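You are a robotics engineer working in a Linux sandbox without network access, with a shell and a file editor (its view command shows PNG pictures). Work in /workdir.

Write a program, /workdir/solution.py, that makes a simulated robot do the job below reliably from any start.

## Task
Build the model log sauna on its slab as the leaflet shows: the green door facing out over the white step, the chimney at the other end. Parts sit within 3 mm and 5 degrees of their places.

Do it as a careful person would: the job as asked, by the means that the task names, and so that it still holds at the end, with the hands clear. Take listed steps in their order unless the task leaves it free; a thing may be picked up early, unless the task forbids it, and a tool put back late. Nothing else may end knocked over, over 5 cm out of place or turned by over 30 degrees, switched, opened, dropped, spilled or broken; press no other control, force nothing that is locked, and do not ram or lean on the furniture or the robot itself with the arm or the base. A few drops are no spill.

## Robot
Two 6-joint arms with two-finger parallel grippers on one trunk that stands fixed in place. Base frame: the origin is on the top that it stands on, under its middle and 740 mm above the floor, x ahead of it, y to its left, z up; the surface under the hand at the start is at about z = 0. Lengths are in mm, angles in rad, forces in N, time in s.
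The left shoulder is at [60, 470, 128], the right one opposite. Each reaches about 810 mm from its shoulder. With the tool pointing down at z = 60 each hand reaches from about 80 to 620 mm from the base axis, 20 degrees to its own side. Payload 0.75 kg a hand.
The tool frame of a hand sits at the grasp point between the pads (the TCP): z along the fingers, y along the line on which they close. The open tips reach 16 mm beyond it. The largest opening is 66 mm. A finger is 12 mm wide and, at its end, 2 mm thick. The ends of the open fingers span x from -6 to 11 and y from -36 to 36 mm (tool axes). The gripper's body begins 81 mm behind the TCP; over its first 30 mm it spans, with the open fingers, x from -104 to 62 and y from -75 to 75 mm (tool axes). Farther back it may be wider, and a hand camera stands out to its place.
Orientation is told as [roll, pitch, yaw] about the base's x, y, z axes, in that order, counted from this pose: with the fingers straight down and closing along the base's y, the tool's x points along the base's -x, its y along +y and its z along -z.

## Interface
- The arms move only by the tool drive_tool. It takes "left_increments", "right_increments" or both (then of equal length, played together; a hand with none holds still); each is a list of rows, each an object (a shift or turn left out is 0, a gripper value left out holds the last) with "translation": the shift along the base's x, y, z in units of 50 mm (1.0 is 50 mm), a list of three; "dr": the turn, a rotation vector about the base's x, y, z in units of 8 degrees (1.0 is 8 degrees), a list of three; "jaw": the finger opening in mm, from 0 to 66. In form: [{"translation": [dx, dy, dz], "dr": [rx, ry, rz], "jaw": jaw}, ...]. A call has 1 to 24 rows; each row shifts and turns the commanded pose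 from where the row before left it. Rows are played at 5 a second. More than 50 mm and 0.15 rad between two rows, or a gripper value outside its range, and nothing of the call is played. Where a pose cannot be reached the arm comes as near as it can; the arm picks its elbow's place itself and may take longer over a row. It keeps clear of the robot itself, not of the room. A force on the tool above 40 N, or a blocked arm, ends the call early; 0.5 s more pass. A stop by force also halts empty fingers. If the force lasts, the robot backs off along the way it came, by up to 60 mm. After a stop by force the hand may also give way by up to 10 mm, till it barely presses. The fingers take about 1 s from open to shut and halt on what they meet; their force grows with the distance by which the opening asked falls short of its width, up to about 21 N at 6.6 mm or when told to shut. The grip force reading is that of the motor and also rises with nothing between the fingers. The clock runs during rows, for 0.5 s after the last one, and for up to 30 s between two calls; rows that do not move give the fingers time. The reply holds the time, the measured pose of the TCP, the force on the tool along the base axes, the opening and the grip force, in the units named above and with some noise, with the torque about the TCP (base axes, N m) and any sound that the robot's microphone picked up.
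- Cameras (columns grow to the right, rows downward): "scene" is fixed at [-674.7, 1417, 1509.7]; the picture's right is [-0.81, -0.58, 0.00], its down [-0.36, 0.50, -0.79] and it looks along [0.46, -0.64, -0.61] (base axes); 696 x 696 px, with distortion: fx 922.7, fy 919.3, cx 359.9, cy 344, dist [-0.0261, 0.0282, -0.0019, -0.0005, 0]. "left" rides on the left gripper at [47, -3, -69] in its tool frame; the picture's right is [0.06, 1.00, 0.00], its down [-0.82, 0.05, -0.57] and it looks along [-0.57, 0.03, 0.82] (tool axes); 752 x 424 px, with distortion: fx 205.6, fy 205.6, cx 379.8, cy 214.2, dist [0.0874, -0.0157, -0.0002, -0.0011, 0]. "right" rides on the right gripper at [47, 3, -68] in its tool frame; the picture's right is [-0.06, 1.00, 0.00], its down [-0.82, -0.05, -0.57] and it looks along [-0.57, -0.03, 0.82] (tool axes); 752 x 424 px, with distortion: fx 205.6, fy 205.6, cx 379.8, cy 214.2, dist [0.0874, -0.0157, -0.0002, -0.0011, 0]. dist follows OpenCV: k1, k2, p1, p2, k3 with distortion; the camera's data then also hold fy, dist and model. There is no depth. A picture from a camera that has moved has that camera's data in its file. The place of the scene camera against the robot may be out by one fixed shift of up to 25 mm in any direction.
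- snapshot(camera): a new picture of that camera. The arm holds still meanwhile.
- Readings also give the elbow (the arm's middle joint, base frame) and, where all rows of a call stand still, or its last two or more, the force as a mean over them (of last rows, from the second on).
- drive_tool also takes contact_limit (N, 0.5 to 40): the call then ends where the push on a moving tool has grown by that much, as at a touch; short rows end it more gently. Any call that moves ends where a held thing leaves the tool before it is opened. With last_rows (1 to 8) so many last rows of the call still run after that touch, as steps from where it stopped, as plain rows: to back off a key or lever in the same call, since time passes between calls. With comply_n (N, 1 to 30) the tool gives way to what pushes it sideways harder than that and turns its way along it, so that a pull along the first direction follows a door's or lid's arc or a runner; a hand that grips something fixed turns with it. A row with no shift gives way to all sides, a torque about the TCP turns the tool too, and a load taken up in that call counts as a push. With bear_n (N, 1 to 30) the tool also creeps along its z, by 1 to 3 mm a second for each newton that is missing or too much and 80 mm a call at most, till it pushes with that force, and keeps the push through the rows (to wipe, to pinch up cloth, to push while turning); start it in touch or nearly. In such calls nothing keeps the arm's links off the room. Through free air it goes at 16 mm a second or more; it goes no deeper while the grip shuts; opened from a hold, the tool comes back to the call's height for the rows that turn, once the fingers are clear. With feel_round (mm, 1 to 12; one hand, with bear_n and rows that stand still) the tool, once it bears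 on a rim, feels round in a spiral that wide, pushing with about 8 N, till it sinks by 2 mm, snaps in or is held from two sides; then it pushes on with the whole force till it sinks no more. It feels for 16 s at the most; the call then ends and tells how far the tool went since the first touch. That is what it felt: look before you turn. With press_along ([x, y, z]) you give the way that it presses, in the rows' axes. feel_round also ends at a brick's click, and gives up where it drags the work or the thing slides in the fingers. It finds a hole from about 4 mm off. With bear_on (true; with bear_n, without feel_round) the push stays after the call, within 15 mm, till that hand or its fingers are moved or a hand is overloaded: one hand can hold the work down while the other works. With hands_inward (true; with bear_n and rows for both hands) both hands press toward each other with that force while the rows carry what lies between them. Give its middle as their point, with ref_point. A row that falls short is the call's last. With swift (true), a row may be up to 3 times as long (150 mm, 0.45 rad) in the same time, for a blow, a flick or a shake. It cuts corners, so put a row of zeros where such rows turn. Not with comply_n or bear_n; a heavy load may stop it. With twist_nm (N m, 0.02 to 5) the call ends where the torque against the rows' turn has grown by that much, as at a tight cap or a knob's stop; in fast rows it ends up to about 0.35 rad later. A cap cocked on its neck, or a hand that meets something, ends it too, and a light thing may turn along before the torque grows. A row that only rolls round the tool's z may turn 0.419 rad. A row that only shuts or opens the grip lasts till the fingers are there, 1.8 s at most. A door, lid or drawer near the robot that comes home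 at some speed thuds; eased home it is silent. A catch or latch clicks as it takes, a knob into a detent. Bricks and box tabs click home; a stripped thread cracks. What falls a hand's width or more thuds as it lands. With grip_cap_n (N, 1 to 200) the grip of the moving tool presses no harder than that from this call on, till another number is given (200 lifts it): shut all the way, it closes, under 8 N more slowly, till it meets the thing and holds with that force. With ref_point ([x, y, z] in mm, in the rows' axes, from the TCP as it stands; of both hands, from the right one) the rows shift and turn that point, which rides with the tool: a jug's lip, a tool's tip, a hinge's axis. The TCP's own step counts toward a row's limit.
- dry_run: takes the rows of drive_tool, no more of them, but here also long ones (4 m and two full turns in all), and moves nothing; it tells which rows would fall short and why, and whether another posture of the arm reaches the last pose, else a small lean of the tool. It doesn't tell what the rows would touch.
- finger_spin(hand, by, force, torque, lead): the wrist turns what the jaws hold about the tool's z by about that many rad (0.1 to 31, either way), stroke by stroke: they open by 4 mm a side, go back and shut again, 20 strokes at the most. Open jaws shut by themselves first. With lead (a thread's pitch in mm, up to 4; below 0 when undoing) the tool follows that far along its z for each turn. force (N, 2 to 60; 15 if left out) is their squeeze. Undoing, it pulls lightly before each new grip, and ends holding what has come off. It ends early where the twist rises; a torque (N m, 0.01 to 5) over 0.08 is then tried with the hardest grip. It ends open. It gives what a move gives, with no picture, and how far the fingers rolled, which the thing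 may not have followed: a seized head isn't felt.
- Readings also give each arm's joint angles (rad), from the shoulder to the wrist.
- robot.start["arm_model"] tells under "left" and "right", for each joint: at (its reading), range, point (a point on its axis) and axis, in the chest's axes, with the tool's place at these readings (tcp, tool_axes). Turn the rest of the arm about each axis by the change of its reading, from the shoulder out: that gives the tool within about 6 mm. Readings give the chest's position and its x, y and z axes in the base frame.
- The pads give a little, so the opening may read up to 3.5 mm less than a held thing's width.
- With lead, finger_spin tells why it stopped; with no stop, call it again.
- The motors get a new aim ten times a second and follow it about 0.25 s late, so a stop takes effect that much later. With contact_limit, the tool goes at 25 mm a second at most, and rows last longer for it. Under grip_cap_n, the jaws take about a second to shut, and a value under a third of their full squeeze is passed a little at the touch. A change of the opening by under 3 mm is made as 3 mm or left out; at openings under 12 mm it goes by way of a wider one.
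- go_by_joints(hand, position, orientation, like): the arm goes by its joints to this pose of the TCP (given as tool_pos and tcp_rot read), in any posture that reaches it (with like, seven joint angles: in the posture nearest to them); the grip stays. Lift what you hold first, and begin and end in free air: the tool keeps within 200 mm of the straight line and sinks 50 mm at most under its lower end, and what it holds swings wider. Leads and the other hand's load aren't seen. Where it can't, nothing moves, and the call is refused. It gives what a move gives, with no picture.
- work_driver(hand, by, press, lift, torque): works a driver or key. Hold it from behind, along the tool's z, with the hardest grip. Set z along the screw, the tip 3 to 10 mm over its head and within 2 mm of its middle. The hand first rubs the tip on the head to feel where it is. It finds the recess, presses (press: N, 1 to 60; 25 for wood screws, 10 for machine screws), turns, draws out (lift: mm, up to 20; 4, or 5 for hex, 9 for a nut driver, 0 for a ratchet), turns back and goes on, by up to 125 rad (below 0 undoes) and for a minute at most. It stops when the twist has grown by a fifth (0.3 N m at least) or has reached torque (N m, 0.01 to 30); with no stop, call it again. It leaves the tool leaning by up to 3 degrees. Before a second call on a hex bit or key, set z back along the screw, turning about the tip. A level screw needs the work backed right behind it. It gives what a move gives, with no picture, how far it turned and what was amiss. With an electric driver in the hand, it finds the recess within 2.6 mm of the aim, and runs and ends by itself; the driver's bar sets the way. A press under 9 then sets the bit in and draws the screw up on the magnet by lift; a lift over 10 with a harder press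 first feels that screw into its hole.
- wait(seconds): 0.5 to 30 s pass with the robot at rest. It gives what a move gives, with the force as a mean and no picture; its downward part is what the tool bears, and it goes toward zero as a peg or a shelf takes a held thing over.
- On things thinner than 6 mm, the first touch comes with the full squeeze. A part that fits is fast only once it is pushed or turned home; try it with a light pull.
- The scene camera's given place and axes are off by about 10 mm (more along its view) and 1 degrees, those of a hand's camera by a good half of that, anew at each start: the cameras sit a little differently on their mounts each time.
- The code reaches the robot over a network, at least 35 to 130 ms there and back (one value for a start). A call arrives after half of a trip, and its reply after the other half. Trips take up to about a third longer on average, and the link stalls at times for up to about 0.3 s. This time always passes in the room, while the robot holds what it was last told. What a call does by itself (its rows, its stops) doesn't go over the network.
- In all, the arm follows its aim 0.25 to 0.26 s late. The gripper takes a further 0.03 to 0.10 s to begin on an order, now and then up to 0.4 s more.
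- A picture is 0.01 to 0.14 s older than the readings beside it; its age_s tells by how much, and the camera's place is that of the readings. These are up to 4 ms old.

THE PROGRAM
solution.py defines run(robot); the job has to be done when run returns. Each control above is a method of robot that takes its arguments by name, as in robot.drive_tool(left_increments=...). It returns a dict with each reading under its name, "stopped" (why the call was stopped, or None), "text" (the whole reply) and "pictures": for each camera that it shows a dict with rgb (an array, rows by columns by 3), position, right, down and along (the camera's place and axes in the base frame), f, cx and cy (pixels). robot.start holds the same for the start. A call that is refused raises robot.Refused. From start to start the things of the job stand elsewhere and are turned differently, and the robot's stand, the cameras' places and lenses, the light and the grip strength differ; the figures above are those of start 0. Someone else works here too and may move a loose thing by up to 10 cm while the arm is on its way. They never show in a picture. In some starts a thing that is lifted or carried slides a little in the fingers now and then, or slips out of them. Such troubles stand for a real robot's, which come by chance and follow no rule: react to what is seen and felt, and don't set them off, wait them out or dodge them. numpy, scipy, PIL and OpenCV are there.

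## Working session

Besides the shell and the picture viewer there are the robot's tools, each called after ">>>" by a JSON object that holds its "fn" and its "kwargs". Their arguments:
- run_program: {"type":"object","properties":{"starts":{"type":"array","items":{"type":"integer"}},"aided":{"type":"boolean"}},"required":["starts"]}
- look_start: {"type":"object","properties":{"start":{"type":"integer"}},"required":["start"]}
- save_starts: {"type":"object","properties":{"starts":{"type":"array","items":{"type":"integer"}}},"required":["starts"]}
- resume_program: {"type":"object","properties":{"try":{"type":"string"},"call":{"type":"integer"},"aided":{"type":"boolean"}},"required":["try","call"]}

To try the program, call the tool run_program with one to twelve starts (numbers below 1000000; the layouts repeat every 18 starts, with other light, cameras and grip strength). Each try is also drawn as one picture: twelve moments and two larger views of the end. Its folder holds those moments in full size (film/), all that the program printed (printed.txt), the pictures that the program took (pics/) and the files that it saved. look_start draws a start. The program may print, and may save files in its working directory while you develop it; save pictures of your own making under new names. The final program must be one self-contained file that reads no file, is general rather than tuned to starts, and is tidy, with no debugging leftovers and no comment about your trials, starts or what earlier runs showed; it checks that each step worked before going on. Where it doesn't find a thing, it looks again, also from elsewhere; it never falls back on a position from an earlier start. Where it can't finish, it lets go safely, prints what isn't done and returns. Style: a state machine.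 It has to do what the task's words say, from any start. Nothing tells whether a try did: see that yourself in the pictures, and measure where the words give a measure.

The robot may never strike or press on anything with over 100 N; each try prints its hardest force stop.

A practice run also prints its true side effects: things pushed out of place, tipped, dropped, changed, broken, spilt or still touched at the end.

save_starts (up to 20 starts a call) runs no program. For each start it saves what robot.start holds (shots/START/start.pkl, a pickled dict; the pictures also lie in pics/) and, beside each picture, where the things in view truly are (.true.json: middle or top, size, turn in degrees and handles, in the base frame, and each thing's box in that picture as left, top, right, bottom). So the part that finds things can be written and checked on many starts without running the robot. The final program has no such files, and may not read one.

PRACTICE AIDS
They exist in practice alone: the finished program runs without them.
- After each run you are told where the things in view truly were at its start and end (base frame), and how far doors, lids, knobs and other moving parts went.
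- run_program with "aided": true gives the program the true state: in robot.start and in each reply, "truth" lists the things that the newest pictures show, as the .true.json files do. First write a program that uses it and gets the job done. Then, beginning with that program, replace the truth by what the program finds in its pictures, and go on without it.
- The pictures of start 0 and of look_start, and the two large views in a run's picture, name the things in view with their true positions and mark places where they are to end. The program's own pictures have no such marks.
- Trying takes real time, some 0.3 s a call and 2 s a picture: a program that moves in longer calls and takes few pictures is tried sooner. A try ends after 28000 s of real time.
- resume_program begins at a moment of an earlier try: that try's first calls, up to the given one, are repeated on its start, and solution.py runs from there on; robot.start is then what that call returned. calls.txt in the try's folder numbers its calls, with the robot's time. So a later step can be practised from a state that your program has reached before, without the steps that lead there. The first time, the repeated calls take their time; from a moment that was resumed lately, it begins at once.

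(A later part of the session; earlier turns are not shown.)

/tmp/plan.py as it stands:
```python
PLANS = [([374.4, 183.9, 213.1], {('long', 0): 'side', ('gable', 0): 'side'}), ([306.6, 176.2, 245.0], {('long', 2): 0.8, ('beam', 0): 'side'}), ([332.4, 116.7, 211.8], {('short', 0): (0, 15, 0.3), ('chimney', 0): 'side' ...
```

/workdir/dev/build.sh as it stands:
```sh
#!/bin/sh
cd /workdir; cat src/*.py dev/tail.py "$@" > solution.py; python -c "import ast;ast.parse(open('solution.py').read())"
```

```bash
cd /workdir && cat src/h_plan.py
```

```text
# ---------------------------------------------------------------- the leaflet's steps

class Goal:
    """A part's place in the slab's frame, where the step lies toward -y."""

    def __init__(self, kind, x, y, z, yaw=0):
        self.kind, self.place = kind, flat(x, y + DIM['house_y'], z, np.radians(yaw))


COURSES = [[Goal('long', -55, 0, 30, 90), Goal('long', 55, 0, 30, 90)],
           [Goal('door', 0, -70, 42), Goal('short', 0, 70, 42)],
           [Goal('long', -55, 0, 54, 90), Goal('long', 55, 0, 54, 90)],
           [Goal('door', 0, -70, 66), Goal('short', 0, 70, 66)],
           [Goal('long', -55, 0, 78, 90), Goal('long', 55, 0, 78, 90)],
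           [Goal('gable', 0, -70, 78.3), Goal('gable', 0, 70, 78.3)],
           [Goal('beam', 0, 0, 126, 90)],
           [Goal('roof', 0, 0, 89.6)],
           [Goal('chimney', 0, 52, 144.2)]]
LEVEL = {goal: level for level, course in enumerate(COURSES) for goal in course}
TURNS = dict(long=2, short=2, door=1, gable=2, beam=2, roof=1, chimney=4)                  # how many turns look alike
SINKS = dict(long=5.7, short=5.7, door=5.7, gable=5.7, beam=12., roof=10., chimney=12.5)   # how far a part sinks into its seat


def alike(kind, T):
    """The poses that look the same as T for a kind of part."""
    return [T @ flat(0, 0, 0, 2 * np.pi * k / TURNS[kind]) for k in range(TURNS[kind])]


def seated(shape, seat, T):
    """Whether a part at this pose is down in a seat."""
    points = 0.7 * np.array(box(*zip(shape.low, shape.high)))
    return abs(apply(T, points) - apply(seat, points)).max() < 2.9


# ---------------------------------------------------------------- grips and room

PAD = np.array([3., 0, 8])                             # the middle of the pads, in the tool's frame
PAD_GIVE = 1.1                                         # how much less than a held part's width the opening reads
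JAW_ROOM = 18.                                         # how much wider than a part the jaws open
HOVER = 40.                                            # the height over a grip or a seat at which the tool arrives
BODY = np.array(box(np.linspace(-40, 62, 7), np.linspace(-75, 75, 9), (-81, -130))
                + box((-104, -85, -60), np.linspace(-35, 35, 5), (-81, -130)) + box((-45, 0, 45), (-45, 0, 45), (-170, -210))
                + box([64], (-21, 0, 21), [-57]) + box([77], (-21, 0, 21), [-76]))


def fingers(width):
    """Points on the fingers at an opening, in the tool's frame."""
    points = np.linspace(box((-2, 3, 8), (0, 1.5), [15.7]), box((-26, -2, 22), (6, 31), [-50]), 16).reshape(-1, 3)
    return np.vstack([(points + (0, width / 2, 0)) * (1, s, 1) for s in (-1, 1)])


def hand(width):
    return np.vstack([BODY, fingers(width)])


class Grip:
    """A way to hold a shape: the pads close along the y of a frame on it, and the tool leans about that line."""

    def __init__(self, shape, frame, lean, cost):
        left, right = shape.span(frame)
        self.width, self.opening = left + right, min(left + right + JAW_ROOM, OPEN)
        self.frame = frame @ pose((0, (right - left) / 2, 0))
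        self.pose = self.frame @ pose(turn=(0, lean, 0)) @ DOWN @ pose(-PAD)
        self.cost, self.fingers = cost + (lean / 0.5) ** 2, fingers(self.opening)
        self.possible = shape.depth(apply(self.pose, fingers(self.width))).max() < 0.5 and shape.depth(apply(self.pose, BODY)).max() < -8

    def tilted(self, angle):
        """The tool's pose on the part, leaning sideways; the part lines up with the pads as it is lifted."""
        return rolled(self.frame, angle) @ inv(self.frame) @ self.pose


def grips_of(kind, height, offsets, turns=((0, 0), (180, 0)), lever=30, most=45):
    """Grips at a height, at offsets along the part and at turns (degrees, with their cost)."""
    frames = [(flat(0, 0, height, np.radians(turn)) @ pose((offset, 0, 0)), cost + (offset / lever) ** 2)
              for turn, cost in turns for offset in offsets]
    grips = [Grip(SHAPES[kind], frame, lean, cost) for frame, cost in frames for lean in np.radians(np.arange(-most, most + 1, 7.5))]
    return [grip for grip in grips if grip.possible]


ALONG = (-30, -15, 0, 15, 30)
GRIPS = dict(long=grips_of('long', 0.5, (-87, -48, *ALONG, 48, 87)), short=grips_of('short', 0.5, (-72, *ALONG, 72)),
             door=grips_of('door', 0.5, (-72, -31, -8, 0, 8, 31, 72)),
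             gable=grips_of('gable', 33, ALONG), beam=grips_of('beam', 3, (-87, -48, *ALONG, 48, 87)),
             roof=grips_of('roof', 62, (-24, -12, 0, 12, 24), ((90, 1), (270, 0)), 15),
             chimney=grips_of('chimney', 25, [0], [(turn, 0) for turn in (0, 90, 180, 270)], most=90))
EDGEWISE = [Grip(SHAPES['gable'], rolled(flat(0, 0, 20, turn), roll) @ pose((32 * s, 0, 1.5)), lean * s, 0)     # for a gable that lies flat
            for s, turn, roll, lean in itertools.product((-1, 1), (0, np.pi), (-np.pi / 2, np.pi / 2), (0, 0.35))]


def retreat(arm, tool):
    """The way by which a hand leaves a hand-over: back along its fingers, then toward its own side."""
    back = tool @ pose((0, 0, -55))
    return back, pose((0, 90 * arm.sign, 0)) @ back


def takers(part, first):
    """The ways for a second hand to take a part from a first grip, as (cost, the part's pose in the first hand, grip)."""
    others, found = KDTree(hand(first.opening)), []
    for local, grip in itertools.product([part.local, part.local @ pose(turn=(0, np.pi, 0))][:1 + (part.kind in LOGS)], GRIPS[part.kind]):
        room = others.query(apply(local @ grip.pose, hand(grip.opening)))[0].min()
        if room > 18 and (local @ grip.pose)[2, 2] > -0.6:
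            found.append((grip.cost + (55 / room) ** 3, local, grip))
    return sorted(found, key=lambda choice: choice[0])


class Relief:
    """How high things reach over each cell of the table."""

    def __init__(self, scene):
        field = np.where((GRID[..., 0] > 790) | (abs(GRID[..., 1]) > 690), 400., 0)
        for middle, radius, height in ROBOT_FEET:
            field[np.linalg.norm(GRID - middle, axis=-1) < radius] = height
        sky = np.array([0, 0, 1e6])
        for shape, T in scene:
            corners = apply(T, shape.points)[:, :2]
            under = ((GRID > corners.min(0)) & (GRID < corners.max(0))).all(-1)
            rays = np.c_[GRID[under], np.zeros(under.sum())] - sky
            field[under] = np.maximum(field[under], sky[2] * (1 - shape.cast(apply(inv(T), sky), rays @ T[:3, :3])[0]))
        self.field, self.widened = field.astype(np.float32), {}

    def around(self, points, margin):
        """The greatest height within a margin around each point."""
        if margin not in self.widened:
            size = 2 * round(margin / CELL) + 1
            self.widened[margin] = cv2.dilate(self.field, cv2.getStructuringElement(cv2.MORPH_ELLIPSE, (size, size)))
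        cells = ((points[:, :2] - GRID[0, 0]) / CELL).round().astype(int).clip(0, np.array(GRID.shape[:2]) - 1)
        return self.widened[margin][cells[:, 0], cells[:, 1]]

    def room(self, points, margin):
        return (points[:, 2] - self.around(points, margin)).min()


def effort(arm, tool, grip, relief):
    """The cost of coming down to a tool pose with a grip's opening; infinite where it cannot be done."""
    if arm.chain.slack(tool) < -20:
        return np.inf
    tips, body = apply(tool, grip.fingers), apply(tool, BODY)
    if relief.room(tips, 2.5) < 1 or relief.room(body, 7.5) < 7:
        return np.inf
    slack, q = min(arm.slack(raised(tool, HOVER)), arm.foot_room(tool) + 6), arm.joints(raised(tool, HOVER / 2))
    if slack < 6 or (q < arm.chain.limits[:, 0] + 0.08).any() or (q > arm.chain.limits[:, 1] - 0.08).any():
        return np.inf
    trouble = sum(np.exp(-((gap(T, tool) * (1, 1, 0, 80, 80, 80) / 25) ** 2).sum()) for T in arm.troubles)
    return (25 / slack) ** 2 + (relief.room(tips, 5) < 1) + 2 * (relief.room(body, 15) < 15) + 4 * trouble


def way(arm, corners, points, relief):
    """The cost and the poses of a way past some corners. The joints turn evenly, and the tool rises where its points come near something."""
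    path = [corners[0]]
    for A, B in zip(corners, corners[1:]):
        q, turn = arm.joints(A), arm.joints(B) - arm.joints(A)
        count = int(np.ceil(max(abs(turn).max() / 0.055, np.linalg.norm(gap(A, B)[:3]) / 14) - 1e-3))
        path += [arm.tool(q + turn * (k + 1) / count) for k in range(count)]
    path, index = np.array(path), np.arange(len(path))
    path[:, 2, 3] = np.linspace(corners[0][2, 3], corners[-1][2, 3], len(path))
    margins, low = (2.5 + 5 * np.minimum(index, index[::-1])).clip(0, 12.5), path[:, 2, 3].copy()
    lift = np.array([max(0, 22 - relief.room(apply(T, points), margin)) for T, margin in zip(path, margins)])
    path[:, 2, 3] += (lift - 10 * (abs(index - index[:, None]) - 1).clip(0)).max(1)
    cost = len(path) + (path[:, 2, 3] - low).max() / 4 + 3 * max(map(arm.overreach, path[1:-1]), default=0)
    return cost, [arm.within_reach(T) for T in [*path[:-1:2], path[-1]]]


def route(arm, target, points, relief):
    """Poses on the way to a target: the direct way, or one that swings round nearer to the shoulder."""
    here = arm.tool()
    best = way(arm, [here, target], points, relief)
    for radius in (480, 420, 360, 300) if best[0] > 2 * len(best[1]) + 10 else ():
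        corners = [arm.drawn_in(T, arm.radius(T) - radius) for T in (here, target)]
        best = min(best, way(arm, [here, *corners, target], points, relief), key=lambda choice: choice[0])
    return best[1] + [target]


# ---------------------------------------------------------------- choosing the next move

# The pick is the tool's pose on the part. The place is in the slab's frame if there is a goal, else on the table.
Job = namedtuple('Job', 'cost arm part grip pick goal place')
Hold = namedtuple('Hold', 'cost arm grip pose')
Meeting = namedtuple('Meeting', 'cost tool local grip')  # the giver's tool pose, the part's pose in it and the taker's grip
EASY, DETOUR = 4.5, 2.                                 # a cost that is always accepted, and the extra cost of a move by way of the table
SPOTS = np.array(list(itertools.product(range(140, 581, 40), range(-520, 521, 40))))
MEETING_PLACES = [flat(x, y, 0, yaw) @ pose(turn=(0, pitch, 0))
                  for x, y, yaw, pitch in itertools.product(range(200, 441, 60), range(-240, 241, 80), (-0.5, 0, 0.5), (-0.4, 0, 0.4))]


def cheapest(choices):
    return min((choice for choice in choices if choice and np.isfinite(choice.cost)), key=lambda choice: choice.cost, default=None)


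class Planner:
    def __init__(self, world):
        self.world, self.foreseen = world, {}

    def open_goals(self):
        return [goal for goal in LEVEL if all(part.goal is not goal for part in self.world.parts)]

    def loose(self, kind=None):
        return [part for part in self.world.parts if part.local is not None and not part.goal and kind in (None, part.kind)]

    def relief(self, without=None):
        return Relief(self.world.scene(without))

    def future(self, goal):
        """The relief as it will be when a goal's turn comes."""
        world, later = self.world, {other.kind for other in LEVEL if LEVEL[other] >= LEVEL[goal]}
        staying = [body for body in world.known() if body.kind in later | {'slab', 'leaflet'}]
        built = [(SHAPES[other.kind], world.slab.pose() @ other.place) for other in LEVEL if LEVEL[other] < LEVEL[goal]]
        return Relief([(body.shape, body.pose()) for body in staying] + built)

    def pick(self, arm, T, grip, relief):
        """The best way to take a part at this pose with this grip."""
        straight = Hold(effort(arm, T @ grip.pose, grip, relief), arm, grip, grip.pose)
        if not -50 < arm.chain.slack(T @ grip.pose) < 35:
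            return straight
        poses = [(grip.tilted(angle), 1 + 100 * angle ** 2) for angle in (-0.22, -0.12, 0.12, 0.22)]
        return min([straight] + [Hold(cost + effort(arm, T @ G, grip, relief), arm, grip, G) for G, cost in poses], key=lambda hold: hold.cost)

    def picks(self, part, relief):
        holds = [self.pick(arm, part.stance(), grip, relief) for arm in self.world.arms for grip in GRIPS[part.kind]]
        return sorted((hold for hold in holds if np.isfinite(hold.cost)), key=lambda hold: hold.cost + hold.grip.cost)

    def seatings(self, goal, relief):
        """The ways to hold a part at its goal, the best first."""
        holds = [Hold(grip.cost + effort(arm, T @ grip.pose, grip, relief), arm, grip, T)
                 for T in alike(goal.kind, self.world.slab.pose() @ goal.place) for arm in self.world.arms for grip in GRIPS[goal.kind]]
        return sorted((hold for hold in holds if np.isfinite(hold.cost)), key=lambda hold: hold.cost)

    def straight(self, parts, goal, relief):
        """The best way to take one of the parts to a goal in one move."""
        best = None
        for cost, arm, grip, T in self.seatings(goal, relief):
            for part in parts if not best or cost < best.cost else ():
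                pick = self.pick(arm, part.stance(), grip, relief)
                swing = abs(arm.joints(part.stance() @ pick.pose) - arm.joints(T @ grip.pose)).sum()
                best = cheapest([best, Job(cost + 0.7 * pick.cost + 0.25 * swing, arm, part, grip, pick.pose, goal, inv(self.world.slab.pose()) @ T)])
        return best

    def spots(self, part, reliefs, turn=(0, 0, 0)):
        """Free places on the table for a part, the nearest first."""
        rest = resting(part.shape, turn)
        for spot in SPOTS[np.linalg.norm(SPOTS - part.pose()[:2, 3], axis=1).argsort()]:
            for yaw in np.radians(np.arange(0, 360, 30)):
                T = flat(*spot, 0, yaw) @ rest
                if all(relief.around(apply(T, part.shape.wires), 35).max() < 1 for relief in reliefs):
                    yield T

    def staged(self, part, relief, turn=(0, 0, 0)):
        """The best way to set a part down on the table, upright or with a turn, where it will be easy to take to its goal."""
        goal = next(goal for goal in self.open_goals() if goal.kind == part.kind)
        later, jobs = self.future(goal), []
        picks, seatings = self.picks(part, relief)[:24], self.seatings(goal, later)[:12]
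        for T in self.spots(part, (relief, later), turn) if picks else ():
            onward = min((cost + 0.7 * effort(arm, T @ grip.pose, grip, later) for cost, arm, grip, _ in seatings), default=np.inf)
            if np.isfinite(onward):
                jobs.append(cheapest(Job(DETOUR + onward + 0.5 * (grip.cost + cost + effort(arm, T @ grip.pose, grip, relief)),
                                         arm, part, grip, G, None, T) for cost, arm, grip, G in picks))
            if sum(job is not None for job in jobs) > 60:
                break
        return cheapest(jobs)

    def retrieved(self, part):
        """The best way just to get hold of a part, if need be with one finger slipping in close along its side."""
        relief, jobs = self.relief(without=part), []
        for grip, shift in itertools.product(GRIPS[part.kind] + EDGEWISE * (part.kind == 'gable'), (-10, -7, -4, 0, 4, 7, 10)):
            pick = grip.pose @ pose((0, shift, 0))
            tips = apply(part.stance() @ pick, grip.fingers)
            brushing = sum((relief.around(tips, margin) + 1 - tips[:, 2]).clip(0).mean() for margin in (0, 2.5, 5))
            jobs += [Job(grip.cost + (shift / 4) ** 2 + 40 * brushing + effort(arm, raised(part.stance() @ pick, 15), grip, relief),
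                         arm, part, grip, pick, None, None) for arm in self.world.arms if tips[:, 2].min() > 0]
        return cheapest(jobs)

    def cleared(self, part, relief):
        """The best way to move aside a neighbour that keeps the fingers from a part."""
        near = [other for other in self.loose() if other is not part and np.linalg.norm(gap(other.pose(), part.pose())[:2]) < 200]
        return cheapest(self.staged(other, relief) for other in near if self.picks(part, self.relief(without=other)))

    def early(self, goal, relief):
        """A move that takes the part for a late goal out of where the growing house would hem it in."""
        for part in self.loose(goal.kind):
            if np.linalg.norm(self.foreseen.get(part, np.inf) - part.pose()[:3, 3]) > 10:
                self.foreseen[part] = part.pose()[:3, 3]
                job = self.straight([part], goal, self.future(goal))
                if not job or job.cost > EASY:
                    job = cheapest([job, self.staged(part, relief)])
                    return job if job and not job.goal else None

    def put_down(self, job):
        """The job changed so that its part, which is in the hand, is set down on the table."""
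        relief = self.relief(without=job.part)
        jobs = (job._replace(cost=effort(job.arm, raised(T, 4) @ inv(job.part.local), job.grip, relief), goal=None, place=T)
                for T in self.spots(job.part, [relief]))
        return cheapest(itertools.islice((job for job in jobs if np.isfinite(job.cost)), 30))

    def meeting(self, job, taker):
        """The best way to pass the job's part to the other arm: each wrist on its own side, and as low as there is room for both hands."""
        relief, points, choices = self.relief(without=job.part), hand(OPEN), []
        for (cost, local, grip), place in itertools.product(takers(job.part, job.grip)[:6], MEETING_PLACES):
            second = local @ grip.pose
            up, across = -unit(second[:3, 2] + (0, 0, 1)), unit(second[:3, 2] - (0, 0, 1)) * job.arm.sign
            first = place @ inv(pose(local[:3, 3], np.c_[np.cross(across, up), across, up]))
            stops = [(arm, T) for arm, tool in ((job.arm, first), (taker, first @ second)) for T in (tool, *retreat(arm, tool))]
            swept = np.vstack([apply(first @ local, job.part.shape.wires)] + [apply(T, points) for _, T in stops])
            height = max(110, 45 - relief.room(swept, 35))
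            strain = sum(effort(arm, raised(T, height), grip, relief) for arm, T in stops[::3])
            if np.isfinite(strain):
                strain += sum(arm.overreach(raised(T, height)) + (0.3 / max(arm.joints(raised(T, height))[4], 0.01)) ** 2 for arm, T in stops)
                choices.append(Meeting(cost + strain + height / 30, raised(first, height), local, grip))
        return cheapest(choices)

    def seat(self, goal, place):
        """Where a part comes to rest at a goal: it follows most of what the parts below it are off."""
        below = [part for part in self.world.parts if part.goal and LEVEL[part.goal] == LEVEL[goal] - 1]
        off = np.mean([gap(part.goal.place, part.local)[:3] for part in below] or [np.zeros(3)], axis=0)
        return pose(off * (0.8, 0.8, 0)) @ place

    def astray(self, part):
        """Whether a loose part lies on the slab or on another part."""
        slab, points = self.world.slab, part.points()
        on_slab = (abs(apply(inv(slab.pose()), points)[:, :2]) < slab.shape.high[:2]).all(1).any()
        return on_slab or points[:, 2].max() > np.ptp(part.shape.points[:, 2]) + 8

    def due(self):
        """The open goals of the leaflet's present step."""
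        goals = self.open_goals()
        return [goal for goal in goals if LEVEL[goal] == LEVEL[goals[0]]]

    def next_job(self):
        relief, now = self.relief(), self.due()
        for part in sorted(filter(self.astray, self.loose()), key=lambda part: -apply(part.pose(), part.shape.middle)[2]):
            around = self.relief(without=part)
            job = (cheapest(self.straight([part], goal, around) for goal in now if goal.kind == part.kind)
                   or self.staged(part, around) or self.retrieved(part))
            if job:
                return job
        for goal in self.open_goals()[len(now):]:
            job = KIT[goal.kind] == 1 and self.early(goal, relief)
            if job:
                return job
        job = cheapest(self.straight(self.loose(goal.kind), goal, relief) for goal in now)
        if job and job.cost < EASY:
            return job
        parts = {part for goal in now for part in self.loose(goal.kind)}
        return (cheapest([job] + [self.staged(part, relief) for part in parts]) or cheapest(self.cleared(part, relief) for part in parts)
                or cheapest(self.staged(part, relief, part.stance()[:3, :3]) for part in parts) or cheapest(map(self.retrieved, parts)))
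```

```bash
cd /workdir && sed -n 1,270p src/i_main.py
```

```text
# ---------------------------------------------------------------- the state machine

def looking(x, y, z, yaw=0, pitch=0):
    return flat(x, y, z, np.radians(yaw)) @ pose(turn=(0, -np.radians(pitch), 0)) @ DOWN


# Where the left hand goes to see its half of the table (x, y, z, yaw, pitch), and where it waits; the right hand mirrors it.
SURVEY = np.array([(260, 40, 260, 0, 0), (290, 90, 170, -90, 0), (260, 0, 170, 90, 0), (400, 110, 220, 0, 0), (500, 260, 250, 0, 0),
                   (540, 470, 260, 0, 10), (350, 360, 270, 0, 0), (330, 520, 260, -90, 0), (190, 400, 260, 0, -10), (140, 200, 260, 0, -10)])
ELSEWHERE = np.array([20, 30, -30, 40, 5])             # how a further look differs from these
PARKED = (230, 470, 250, 0, 0)
SIDE_LOOKS, ALL_ROUND = [(38, -45), (38, 45)], [(35, -70), (35, 0), (35, 70), (5, 0)]     # slants and headings of near looks, degrees
ON_TABLE = spread(3, .1, .2, 1.5)                      # how far a part may lie from where it was last seen
NEAR_SEAT, PERCHED, SEATED = spread(1.5, 1.5, 1.5, 1), spread(5, 3, 3, 3), spread(.8, .3, .3, .4)
IN_HAND = np.r_[1.5, .5, 1.5, np.radians([1, 2, .7])]  # how far it may have shifted in the fingers, in the tool's frame
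SLID = np.r_[8, 1, 5, np.radians([2, 10, 2])]
ANYHOW = np.r_[6, 4, 4, np.radians([15, 6, 6])]         # how rough a guess is, in the part's own frame
ROLLED, HELD_OUT = np.r_[5, 3, 3, np.radians([4, 6, 6])], spread(5, 5, 3, 3)
ALIGNED = np.array([.7, .7, 1.8, .025, .025, .008])
SURE = 0.68                                            # the share of a part's edges that leaves no doubt
TRIES = 12                                             # setbacks allowed for one part
Guess = namedtuple('Guess', 'pose deviations parent handicap')


def mirrored(arm, view):
    return looking(*view * np.array([1, arm.sign, 1, arm.sign, 1]))


class Builder:
    """Each state does one step, checks it and returns the next state."""

    def __init__(self, robot):
        self.robot, self.arms = robot, [Arm(robot, side) for side in ('left', 'right')]
        self.cameras = {arm: Camera(robot, arm) for arm in self.arms}
        self.world = World(self.arms)
        self.planner = Planner(self.world)
        self.arm, self.job, self.meeting, self.lost, self.leads, self.sweeps = self.arms[0], None, None, {}, [], 0
        self.start_afresh()

    def start_afresh(self):
        """Drops what was learnt from the setbacks with the last part."""
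        self.setbacks, self.trim, self.confirmed = 0, np.zeros(3), set()
        for arm in self.arms:
            arm.troubles.clear()

    def run(self):
        state = self.survey
        while state:
            try:
                state = state()
            except (Stopped, self.robot.Refused):
                state = self.setback(self.recover)

    def setback(self, state):
        """Counts a step that went wrong. The state comes next, unless too many did."""
        self.setbacks += 1
        return state if self.setbacks <= TRIES + 4 else self.finish

    # ---- moving

    def held(self):
        return next((part for part in self.world.parts if part.parent is self.arm), None)

    def other(self):
        return next(arm for arm in self.arms if arm is not self.arm)

    def other_holds(self):
        return any(part.parent is self.other() for part in self.world.parts)

    def go(self, target, jaw=None, within=35):
        arm, part = self.arm, self.held()
        points = np.vstack([hand(max(arm.width, jaw or 0))] + ([apply(part.local, part.shape.wires)] if part else []))
        arm.travel(route(arm, target, points, self.planner.relief(without=part)), jaw=jaw, still=1)
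        arm.must_be_near(target, within)

    def use(self, arm):
        """Changes to an arm; the other one gets out of its way."""
        if arm is not self.arm:
            self.go(mirrored(self.arm, PARKED))
            self.arm = arm

    def place(self):
        """Where the job's part is to come to rest."""
        job = self.job
        return self.world.slab.pose() @ pose(self.trim) @ self.planner.seat(job.goal, job.place) if job.goal else job.place

    def height(self):
        return gap(self.place(), self.job.part.pose())[2]

    def seize(self, stance, pick, grip, back):
        """Comes in on the job's part against a direction and shuts the fingers; their opening tells whether they have it."""
        arm, part, target = self.arm, self.job.part, stance @ pick
        near = pose(28 * back) @ target
        arm.glide(near)
        arm.settle(near, np.array([3, 3, 4, .05, .05, .05]), PAD, tries=2)
        arm.glide(target)
        if gap(target, arm.tool())[:3] @ back > 7:
            return False
        arm.settle(target, np.array([1.5, 1.5, 1.5, .03, .03, .03]), PAD, tries=4)
        arm.jaws(0)
        if abs(arm.width - grip.width) > 5:
            return False
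        slip = (inv(grip.frame) @ inv(stance) @ arm.tool() @ pose(PAD))[:3, 3] * (1, 0, 1)
        quarters = round(roll_of(inv(stance) @ part.pose()) / (np.pi / 2))
        self.world.put(part, rolled(inv(pose(grip.frame[:3, :3] @ slip) @ grip.pose), quarters * np.pi / 2), np.zeros(6), arm)
        self.world.loosen(part, IN_HAND)
        return True

    # ---- looking

    def shoot_from(self, target):
        target = self.arm.within_reach(target)
        room = self.planner.relief().room(apply(target, hand(OPEN)), 15)
        self.go(self.arm.within_reach(raised(target, max(0, 25 - room))), OPEN, within=np.inf)
        return self.cameras[self.arm].shoot()

    def sweep(self, arm):
        """Views of an arm's half of the table; every other sweep takes them from elsewhere."""
        self.use(arm)
        return [self.shoot_from(mirrored(arm, view + self.sweeps % 2 * ELSEWHERE)) for view in SURVEY]

    def look_around(self, point, looks):
        """Views of a point from 260 mm, at several slants and from several sides."""
        if point[1] * self.arm.sign < -110:
            self.use(self.other())
        shoulder, views = self.arm.chain.shoulder[:2], []
        way = unit(point[:2] - shoulder)
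        x, y = shoulder + way * max(np.linalg.norm(point[:2] - shoulder), 210)
        for slant, heading in np.add(looks, (0, np.degrees(np.arctan2(way[1], way[0])))):
            eye = apply(looking(x, y, point[2], heading, slant), (0, 0, -260))
            views.append(self.shoot_from(looking(*eye, heading, slant - 12) @ pose(-self.cameras[self.arm].mount[:3, 3])))
        return views

    def visible(self, view, bodies, least=0.05):
        return [body for body in bodies if body.local is not None and view.sight(body.points()) > least]

    def house(self):
        return [self.world.slab] + [part for part in self.world.parts if part.goal]

    def missing(self):
        return [part for part in self.world.parts if part.local is None]

    def forget(self, part):
        self.lost[part] = part.pose()
        part.parent = part.local = part.goal = None

    def review(self, view):
        """Fits all that a view shows well, and forgets loose parts that are not there any more."""
        loose = self.visible(view, self.planner.loose(), 0.25)
        for part in loose:
            self.world.loosen(part, ON_TABLE / (3 if part.parent else 1))
        for body in self.world.check(view, self.visible(view, self.house(), 0.15) + loose):
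            if body in loose and body not in self.confirmed:
                self.forget(body)

    def measure(self, part, views):
        """Fits the house, and with it a part unless that is missing. Gives the tallies of the part and of the house."""
        sums = np.zeros((2, 5, 2))
        for view in views:
            members = self.visible(view, [body for body in self.house() if body is not part]) + [part] * (part.local is not None)
            for body, tally in self.world.fit(view, members).items() if members else ():
                sums[int(body is not part)] += tally.sums
        return Tally(sums[0]), Tally(sums[1])

    def locate(self, part, views, guesses):
        """Fits a part from guesses. Keeps the best fit that explains the views better than the house alone does, and tells whether there was one."""
        world, fits = self.world, []
        part.local = None
        state = world.state()
        _, alone = self.measure(part, views)
        for T, deviations, parent, handicap in guesses:
            world.restore(state)
            world.put(part, T, deviations, parent)
            tally, house = self.measure(part, views)
            apart = not any(clash(part.shape, part.pose(), other) for other in self.planner.loose() if other is not part)
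            if apart and tally.seen > 20 and tally.score - handicap > FITS and tally.net + house.net - alone.net > 0.15 * tally.seen:
                fits.append((tally.score - handicap, parent, world.state()))
        _, part.parent, best = max(fits, key=lambda fit: fit[0], default=(0, None, state))
        part.local = None
        world.restore(best)
        return bool(fits)

    def near_seat(self, seat):
        """Guesses for a part that lies in a seat, or on top of it."""
        return [Guess(seat, NEAR_SEAT, self.world.slab, 0), Guess(raised(seat, 5), PERCHED, self.world.slab, 0.02)]

    def build_in(self, part, views):
        """Counts a part as built in if it lies in a seat which is due, and tells whether it does."""
        for goal in self.planner.due() if part.parent is self.world.slab else ():
            for seat in alike(goal.kind, self.planner.seat(goal, goal.place)):
                if goal.kind == part.kind and seated(part.shape, seat, part.local):
                    self.world.put(part, seat, SEATED, self.world.slab)
                    self.measure(part, views)
                    part.goal = goal
                    self.start_afresh()
                    return True
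        return False

    def identify(self, views, point=None):
        """Seeks the missing parts: upright on the table, where they were, at their seats and, around a point, lying in any way."""
        for view in views:
            self.review(view)
        missing = self.missing()
        find(self.world, views, missing)
        for part in self.missing() if point is None else missing:
            guesses = [Guess(T, ON_TABLE, None, 0) for T in (part.local, self.lost.get(part))
                       if T is not None and apply(T, part.shape.points)[:, 2].min() < 3]
            for goal in self.planner.due():
                guesses += self.near_seat(self.planner.seat(goal, goal.place)) * (goal.kind == part.kind)
            if point is not None:
                guesses += [Guess(T, ANYHOW, None, 0.06) for T in tumbled(views, part.kind, self.world.scene(without=part), point)]
            if self.locate(part, views, guesses):
                self.build_in(part, views)

    def audit(self, views):
        """Forgets the parts of the house that the views do not bear out; those above them count as loose again."""
        built = self.house()[1:]
        tallies = [self.world.fit(view, self.house()) for view in views]
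        for part in built:
            tally = Tally(sum(tally[part].sums for tally in tallies))
            if part.goal and tally.seen > 80 and tally.score < 0.35:
                for other in built:
                    if other.goal and LEVEL[other.goal] > LEVEL[part.goal]:
                        other.goal = None
                self.forget(part)

    def watch_load(self):
        """Takes a picture to learn how the held part lies against the hand and the house; tells whether it was seen."""
        world, part, view = self.world, self.held(), self.cameras[self.arm].shoot()
        if self.hand_empty():
            return False
        state, fits = world.state(), []
        rolls = [] if self.meeting else (0, np.pi / 2, -np.pi / 2) if part.kind in LOGS else [0]
        for doubt, roll, handicap in [(IN_HAND, None, 0), (SLID, None, 0.05)] + [(None, roll, 0.1) for roll in rolls]:
            world.restore(state)
            if roll is not None:
                world.put(part, rolled(inv(self.job.grip.pose), roll), ROLLED, self.arm)
            unseen = world.state()
            if roll is None:
                world.loosen(part, doubt)
            score = self.measure(part, [view])[0].score - handicap
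            if score <= FITS:
                world.restore(unseen)
            fits.append((max(score, FITS - handicap) - self.width_misfit(part), score > FITS, world.state()))
            if fits[-1][0] > 0.75:
                break
        _, seen, best = max(fits, key=lambda fit: fit[0])
        world.restore(best)
        return seen

    def width_misfit(self, part):
        """How much the fingers' opening speaks against the pose of a held part."""
        width = max(sum(part.shape.span(inv(part.local) @ pose(PAD + (0, 0, z)))) for z in (-6, 0, 6))
        return 0.1 * np.clip(abs(width - PAD_GIVE - self.arm.width) - 1, 0, 2.5)

    def hand_empty(self):
        return self.arm.width < 5

    def misheld(self):
        """Whether the held part has no place yet, or lies in the hand so that it cannot be brought there."""
        job, local = self.job, self.job.part.local
        if job.place is None or (job.goal and abs(local[1, 2]) > 0.25):
            return True
        slid = np.linalg.norm(step_of(local @ job.grip.pose) * (1, 1, 1, 80, 80, 80)) > 6
        tool = raised(self.place(), 0 if job.goal else 4) @ inv(local)
        return slid and np.isinf(effort(self.arm, tool, job.grip, self.planner.relief(without=job.part)))

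    # ---- states
```

```bash
cd /workdir && sed -n 271,520p src/i_main.py; cat dev/tail.py
```

```text
    def survey(self):
        """Looks over the whole table, learns the arms' errors from the slab and finds the parts."""
        world, views = self.world, []
        for self.arm in self.arms:
            self.go(mirrored(self.arm, PARKED))
        for arm in self.arms:
            own = self.sweep(arm)
            if not self.sweeps:
                self.cameras[arm].calibrate(own)
            views += own
        self.sweeps += 1
        for view in views:
            if world.slab.local is None:
                find(world, [view], [world.slab], 0.8)
        if world.slab.local is None:
            self.setbacks += 3
            return self.setback(self.survey)
        for view in views:
            world.check(view, [world.slab], 0.7, 40)
        find(world, views, [world.leaflet] + world.parts)
        for arm in self.arms:
            world.doubt(world.rows[arm][:-6], ARM_SPREAD / 3)
        for body in world.known():
            world.loosen(body, ON_TABLE)
        for view in views:
            world.check(view, self.visible(view, [world.slab] + world.parts, 0.15))
        find(world, views, [body for body in [world.leaflet] + world.parts if body.local is None])
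        return self.rummage if self.missing() else self.choose

    def choose(self):
        """Picks the next move."""
        self.meeting = None
        if self.world.slab.local is None:
            return self.survey
        if not self.planner.open_goals() or self.setbacks > TRIES:
            return self.finish
        if self.lost:
            return self.search
        self.job = self.planner.next_job()
        if self.job:
            return self.approach
        self.setbacks += 3
        return self.rummage

    def search(self):
        """Looks for a lost part from around where it was last seen. If that was over the house, checks the house too."""
        part, T = next(iter(self.lost.items()))
        point = apply(T, part.shape.middle)
        over_house = np.linalg.norm(gap(T, self.world.slab.pose())[:2]) < 150
        point[2] = self.planner.relief().around(point[None], 50)[0] if over_house else 12
        views = self.look_around(point, ALL_ROUND)
        self.identify(views, point)
        self.confirmed |= {other for other, was in self.lost.items() if other.local is not None and abs(gap(was, other.pose())).max() < 5}
        self.lost = {other: was for other, was in self.lost.items() if other.local is None and other is not part}
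        if part.local is None and not part.goal:
            return self.setback(self.rummage)
        if over_house:
            self.audit(views)
        return self.setback(self.choose)

    def rummage(self):
        """Looks over the whole table again."""
        views = [view for arm in self.arms for view in self.sweep(arm)]
        self.sweeps += 1
        self.identify(views)
        self.lost, self.leads = {}, clues(self.world, views, {part.kind for part in self.missing()})
        self.leads.append(apply(self.world.slab.pose(), (0, 0, max(body.points()[:, 2].max() for body in self.house()))))
        return self.inspect

    def inspect(self):
        """Takes a near look at the next place where a missing part may lie."""
        if not (self.missing() and self.leads):
            return self.choose
        point = self.leads.pop(0)
        self.identify(self.look_around(point, ALL_ROUND), point)
        self.lost = {part: was for part, was in self.lost.items() if part.local is None}
        return self.inspect

    def approach(self):
        """Goes over the part and makes sure that it still lies there."""
        job = self.job
        before = job.part.pose()
        self.use(job.arm)
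        self.go(raised(job.part.stance() @ job.pick, HOVER), job.grip.opening)
        self.review(self.cameras[self.arm].shoot())
        if self.lost:
            return self.search
        return self.grip if np.linalg.norm(gap(before, job.part.pose())[:3]) < 10 else self.setback(self.choose)

    def grip(self):
        job = self.job
        return self.lift if self.seize(job.part.stance(), job.pick, job.grip, np.array([0, 0, 1])) else self.setback(self.recover)

    def lift(self):
        self.arm.glide(raised(self.arm.tool(), HOVER))
        return self.carry if self.watch_load() else self.setback(self.recover)

    def carry(self):
        if self.misheld():
            return self.setback(self.set_aside)
        self.go(self.arm.within_reach(raised(self.place() @ inv(self.job.part.local), HOVER)))
        return self.align

    def align(self):
        """Brings the part to just over its seat, till a picture shows it there."""
        arm, job, part = self.arm, self.job, self.job.part
        sink, within = (SINKS[part.kind], ALIGNED) if job.goal else (3, 3 * ALIGNED)
        for _ in range(4):
            if not self.watch_load() and (job.goal or self.hand_empty()):
                return self.setback(self.recover)
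            if self.misheld():
                return self.setback(self.set_aside)
            target = arm.above(raised(self.place() @ inv(part.local), sink - 1), 4.5)
            miss = gap(part.pose(), target @ part.local)
            if (abs(miss) < 1.3 * within).all():
                break
            if np.linalg.norm(miss * (1, 1, 1, 100, 100, 100)) > 8:
                arm.glide(raised(target, 2))
            arm.settle(target, within, part.local[:3, 3])
        return self.seat

    def seat(self):
        """Lowers the part till it is at its height or rests on something, without pressing on it."""
        arm, part = self.arm, self.job.part
        arm.lower(self.height())
        if self.height() > 1:
            arm.lower(min(self.height(), 3))
        if self.job.goal and self.height() > SINKS[part.kind] - 1 and self.setbacks % 3 < 2:
            arm.glide(raised(arm.tool(), 8))
            return self.setback(self.align)
        return self.release

    def release(self):
        arm, job, world = self.arm, self.job, self.world
        if job.goal:
            world.put(job.part, self.planner.seat(job.goal, job.place), NEAR_SEAT, world.slab)
        else:
            world.put(job.part, job.place, ON_TABLE)
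        arm.jaws(job.grip.opening)
        arm.glide(raised(arm.tool(), HOVER))
        return self.verify

    def verify(self):
        """Looks whether the part has come to rest in its place; in doubt, also from the sides."""
        job, part, views = self.job, self.job.part, [self.cameras[self.arm].shoot()]
        if not job.goal:
            self.review(views[0])
            return self.choose
        seat, state = part.local, self.world.state()
        tally, house = self.measure(part, views)
        if tally.score > SURE and house.found > 25 and self.build_in(part, views):
            return self.choose
        self.world.restore(state)
        views = self.look_around(part.pose()[:3, 3], SIDE_LOOKS) + views
        if not self.locate(part, views, self.near_seat(seat)):
            part.parent, part.local = self.world.slab, seat
            self.forget(part)
        elif self.build_in(part, views):
            return self.choose
        else:
            self.trim = self.trim - gap(seat, part.local)[:3].clip(-4, 4) * (0.5, 0.5, 0)
        return self.setback(self.choose)

    def set_aside(self):
        """Changes the job so that the held part goes upright onto the table, where it can be taken anew."""
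        job = self.planner.put_down(self.job)
        self.job = job or self.job
        return self.carry if job else self.offer

    def offer(self):
        """Holds out a part that this hand cannot set down upright, for the other hand to take."""
        self.meeting = self.planner.meeting(self.job, self.other())
        if not self.meeting:
            return self.finish
        self.world.put(self.job.part, self.meeting.local, np.zeros(6), self.arm)
        self.world.loosen(self.job.part, IN_HAND)
        self.go(self.meeting.tool)
        self.watch_load()
        return self.setback(self.recover) if self.hand_empty() else self.take_over

    def take_over(self):
        """The other hand comes in from its side, looks at the part and grips it."""
        giver, part, grip = self.arm, self.job.part, self.meeting.grip
        self.arm = self.other()
        near, beside = retreat(self.arm, part.pose() @ grip.pose)
        self.go(beside, grip.opening)
        self.arm.glide(near)
        self.world.put(part, part.local, HELD_OUT, giver)
        strays = self.world.check(self.cameras[self.arm].shoot(), [part])
        if strays or not self.seize(part.pose(), grip.pose, grip, -near[:3, 2]):
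            return self.setback(self.recover)
        self.job, self.arm = self.job._replace(arm=self.arm, grip=grip, goal=None, place=None), giver
        return self.separate

    def separate(self):
        """Takes this hand away from the part that the other one holds."""
        arm = self.arm
        arm.jaws(min(arm.width + JAW_ROOM, OPEN))
        for T in retreat(arm, arm.tool()):
            arm.glide(T)
        self.use(self.other())
        return self.set_aside if self.watch_load() else self.setback(self.recover)

    def recover(self):
        """After a stop or a failed check: finds out whether the part is still in the hand, and backs off upward."""
        arm, part = self.arm, self.held()
        arm.take(self.robot.wait(seconds=1))
        arm.troubles.append(arm.tool())
        self.confirmed.clear()
        if self.other_holds():
            return self.separate
        if part and self.hand_empty():
            self.forget(part)
        if self.job and not part and arm.width < self.job.grip.opening - 4:
            arm.jaws(self.job.grip.opening)
        arm.glide(arm.within_reach(raised(arm.tool(), 25)))
        if not self.held():
            return self.choose
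        return self.set_aside if self.setbacks >= 5 and self.job.goal else self.carry

    def finish(self):
        """Lets go of what is still held, takes the hands away and tells what is not done."""
        if self.other_holds():
            with suppress(Stopped, self.robot.Refused):
                self.separate()
            self.arm = self.job.arm
        part = self.held()
        if part:
            with suppress(Stopped, self.robot.Refused):
                self.arm.drive([raised(self.arm.aim, -self.planner.relief(without=part).room(part.points(), 0) - 10)], contact_limit=5)
            self.forget(part)
            with suppress(Stopped, self.robot.Refused):
                self.arm.jaws(self.job.grip.opening)
                self.arm.glide(raised(self.arm.tool(), HOVER))
        for self.arm in self.arms:
            with suppress(Stopped, self.robot.Refused):
                self.go(mirrored(self.arm, PARKED))
        missing = [goal.kind for goal in self.planner.open_goals()]
        print('Not placed: ' + ', '.join(missing) if missing else 'The sauna is built.')


def run(robot):
    Builder(robot).run()


# ================= dev tail
import pickle, time as _time, traceback, os
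np.set_printoptions(precision=1, suppress=True, linewidth=220)
LOG = open('log.txt', 'w'); REC = []; NOW = dict(t=0., calls=0, pics=0, state='', b=None, cpu=_time.process_time())
U = np.r_[1, 1, 1, [57.3] * 3]
def say(*a): print(f"[{NOW['calls']:4d} {NOW['t']:6.1f}]", *a, file=LOG, flush=True)
def name(b): W = NOW['b'].world; return b.kind[:2] + (str(W.parts.index(b)) if b in W.parts else '')
def dump(W):
    bodies = [W.slab, W.leaflet] + W.parts; goals = list(LEVEL)
    return dict(errors=[a.errors.copy() for a in W.arms], lead=[a.lead for a in W.arms], aim=[a.aim for a in W.arms], cov=W.cov.astype(np.float32), mounts=[c.mount for c in NOW['b'].cameras.values()],
                bodies=[(None if b.parent is None else 'slab' if b.parent is W.slab else b.parent.side, b.local, goals.index(b.goal) if b.goal else None) for b in bodies])
class Spy:
    def __init__(s, r):
        s.r, s.start, s.Refused = r, r.start, r.Refused
        if 'BASE' in globals():
            o = pickle.load(open(f'/workdir/runs/{BASE}/start.pkl', 'rb')); s.start = {**o, **{k: v for k, v in r.start.items() if k not in ('pictures', 'arm_model')}}
    def __getattr__(s, k):
        def f(**kw):
            try: o = getattr(s.r, k)(**kw)
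            except s.r.Refused as e: say('REFUSED', k, e); raise
            NOW['calls'] += 1; NOW['t'] = o.get('t', NOW['t'])
            if o.get('stopped'): say('STOPPED', o['stopped'], '|', o['text'][:1400].replace('\n', ' ')); EVENTS.append(f"STOP@{NOW['calls']}")
            else:
                odd = [l for l in o['text'].split('\n') if any(w in l.lower() for w in ('sound', 'thud', 'click', 'short', 'hear', 'crack'))]
                if odd: say('NOTE', ' '.join(odd)[:300])
            if o.get('truth'): NOW['truth'] = o['truth']
            return o
        return f
def _wrap(cls, k, after):
    f = getattr(cls, k)
    def g(self, *a, **kw):
        o = f(self, *a, **kw); after(self, o, *a, **kw); return o
    g.__name__ = k; setattr(cls, k, g)
def _shot(cam, v):
    v.n = len(REC); REC.append(dict(side=v.arm.side, q=v.q, width=v.width, state=NOW['state'], call=NOW['calls'], world=dump(NOW['b'].world), truth=NOW.get('truth')))
    cv2.imwrite(f'v{v.n:03d}.png', v.rgb[..., ::-1])
_wrap(Camera, 'shoot', _shot)
def _fit(W, t, v, members, *a):
    if W.probe in members or NOW['state'] == 'survey': return
    say(f'  fit v{v.n}', ' '.join(f"{name(b)}:{x.score:.2f}/{x.seen:.0f}" for b, x in t.items()), 'view', v.arm.errors[17:] * U)
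    o = W.outline; im = cv2.resize((255 * (v.rgb / 255.) ** .8).astype(np.uint8), None, fx=2, fy=2, interpolation=cv2.INTER_CUBIC)
    for p, w, m in zip(o.pixel, o.weight / o.worth, o.miss):
        cv2.circle(im, tuple(np.round(((p + .5) * 2 - .5) * 16).astype(int).tolist()), 20, (0, 255, 0) if w > .5 and abs(m) < 2 else (0, 255, 255) if w > 0 and abs(m) < 2 else (255, 0, 0), -1, cv2.LINE_8, 4)
    cv2.imwrite(f'o{v.n:03d}.jpg', im[..., ::-1])
_wrap(World, 'fit', _fit)
def _load(b, o):
    p = b.held(); say('  load', o, 'in hand', step_of(inv(p.local @ b.job.grip.pose)) * U, 'to seat', step_of(inv(b.place()) @ p.pose()) * U if NOW['state'] == 'align' else '', 'w', b.arm.width)
_wrap(Builder, 'watch_load', _load)
_wrap(Arm, 'settle', lambda a, o, T, within, point=(0, 0, 0), **k: say('  settle', o, gap(T @ pose(point), a.tool() @ pose(point)) * U, 'slack', round(a.slack(T))))
_wrap(Arm, 'glide', lambda a, o, T, **k: say('  glide', gap(T, a.tool()) * U))
_wrap(Arm, 'lower', lambda a, o, h: say('  lower', round(h, 1), step_of(inv(NOW['b'].place()) @ NOW['b'].job.part.pose()) * U))
_wrap(Arm, 'jaws', lambda a, o, w: say('  jaws', round(w), a.width))
_wrap(Builder, 'go', lambda b, o, T, *a, **k: say('  go', b.arm.side, T[:3, 3], gap(T, b.arm.tool()) * U))
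_wrap(Builder, 'forget', lambda b, o, p: say('  FORGET', name(p), b.lost[p][:3, 3]))
_seated = seated
def seated(shape, seat, T):
    o = _seated(shape, seat, T); d = step_of(inv(seat) @ T) * U
    if abs(d[:3]).max() < 30 and abs(d[5]) < 40: say('  seated', o, d)
    return o
def _job(P, j):
    if j: G = j.grip.pose @ pose(PAD); say('JOB', name(j.part), j.arm.side, f'cost {j.cost:.1f} lean {np.degrees(np.arcsin(j.grip.pose[2, 0])):.0f} at', G[:3, 3], 'from', j.part.pose()[:3, 3], 'to', 'goal' if j.goal else 'table', None if j.place is None else j.place[:3, 3])
_wrap(Planner, 'next_job', _job)
def _meet(P, x, job, taker):
    if x: say('MEET', f'cost {x.cost:.1f}', (x.tool @ x.local)[:3, 3], 'giver z', x.tool[:3, 2] * 10, 'taker z', (x.tool @ x.local @ x.grip.pose)[:3, 2] * 10, 'at', x.grip.frame[:3, 3], 'lean', round(np.degrees(np.arcsin(x.grip.pose[2, 0]))))
_wrap(Planner, 'meeting', _meet)
_wrap(Builder, 'locate', lambda b, o, p, views, guesses: say('  LOCATE', name(p), len(guesses), o, '' if p.local is None else (p.pose()[:3, 3], 'z axis', p.pose()[:3, 2] * 10)))
EVENTS = []
def _state(k):
    f = getattr(Builder, k)
    def g(self):
        NOW['state'] = k; NOW['b'] = self; say(k.upper())
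        if k in ('recover', 'search', 'rummage', 'set_aside', 'inspect', 'offer'): EVENTS.append(f"{k}@{NOW['calls']}")
        if k == 'choose': pickle.dump(dump(self.world), open(f"w{NOW['calls']:04d}.pkl", 'wb'))
        o = f(self)
        if k in ('survey', 'search', 'rummage', 'inspect'):
            for b in [self.world.slab, self.world.leaflet] + self.world.parts:
                if k == 'survey' or not b.goal: say('   ', name(b), 'MISSING' if b.local is None else (b.pose()[:3, 3], np.degrees(rotvec(b.pose()))))
            for a in self.arms: say('   ', np.degrees(a.errors[:6]), a.errors[6:9])
        return o
    g.__name__ = k; setattr(Builder, k, g)
for _k in 'survey search rummage inspect offer take_over separate choose approach grip lift carry align seat release verify set_aside recover finish'.split(): _state(_k)
def run(robot):
    t0 = _time.time(); b = NOW['b'] = Builder(Spy(robot)); pickle.dump(robot.start, open('start.pkl', 'wb'))
    try: MAIN(b)
    except Exception: traceback.print_exc(file=LOG); print(traceback.format_exc()[-900:])
    finally:
        pickle.dump(REC, open('rec.pkl', 'wb'))
        for p in b.world.parts:
            if p.goal: say('END', name(p), gap(p.goal.place, p.local)[:3], p.pose()[:3, 3])
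        print(f"real {_time.time() - t0:.0f} cpu {_time.process_time() - NOW['cpu']:.0f} sim {NOW['t']:.0f} calls {NOW['calls']} pics {len(REC)}", *EVENTS)
def MAIN(b): b.run()
```

```bash
cd /workdir && export OMP_NUM_THREADS=1 OPENBLAS_NUM_THREADS=1 && dev/build.sh dev/ex11.py /tmp/plan.py && mkdir -p /tmp/imp && cd /tmp/imp && cp /workdir/solution.py s.py && python -c "import s; print('ok', s.MAIN)" && rm -rf /tmp/src_022 && cp -r /workdir/src /tmp/src_022
```

```text
ok <function MAIN at 0x7f68fe740220>
```

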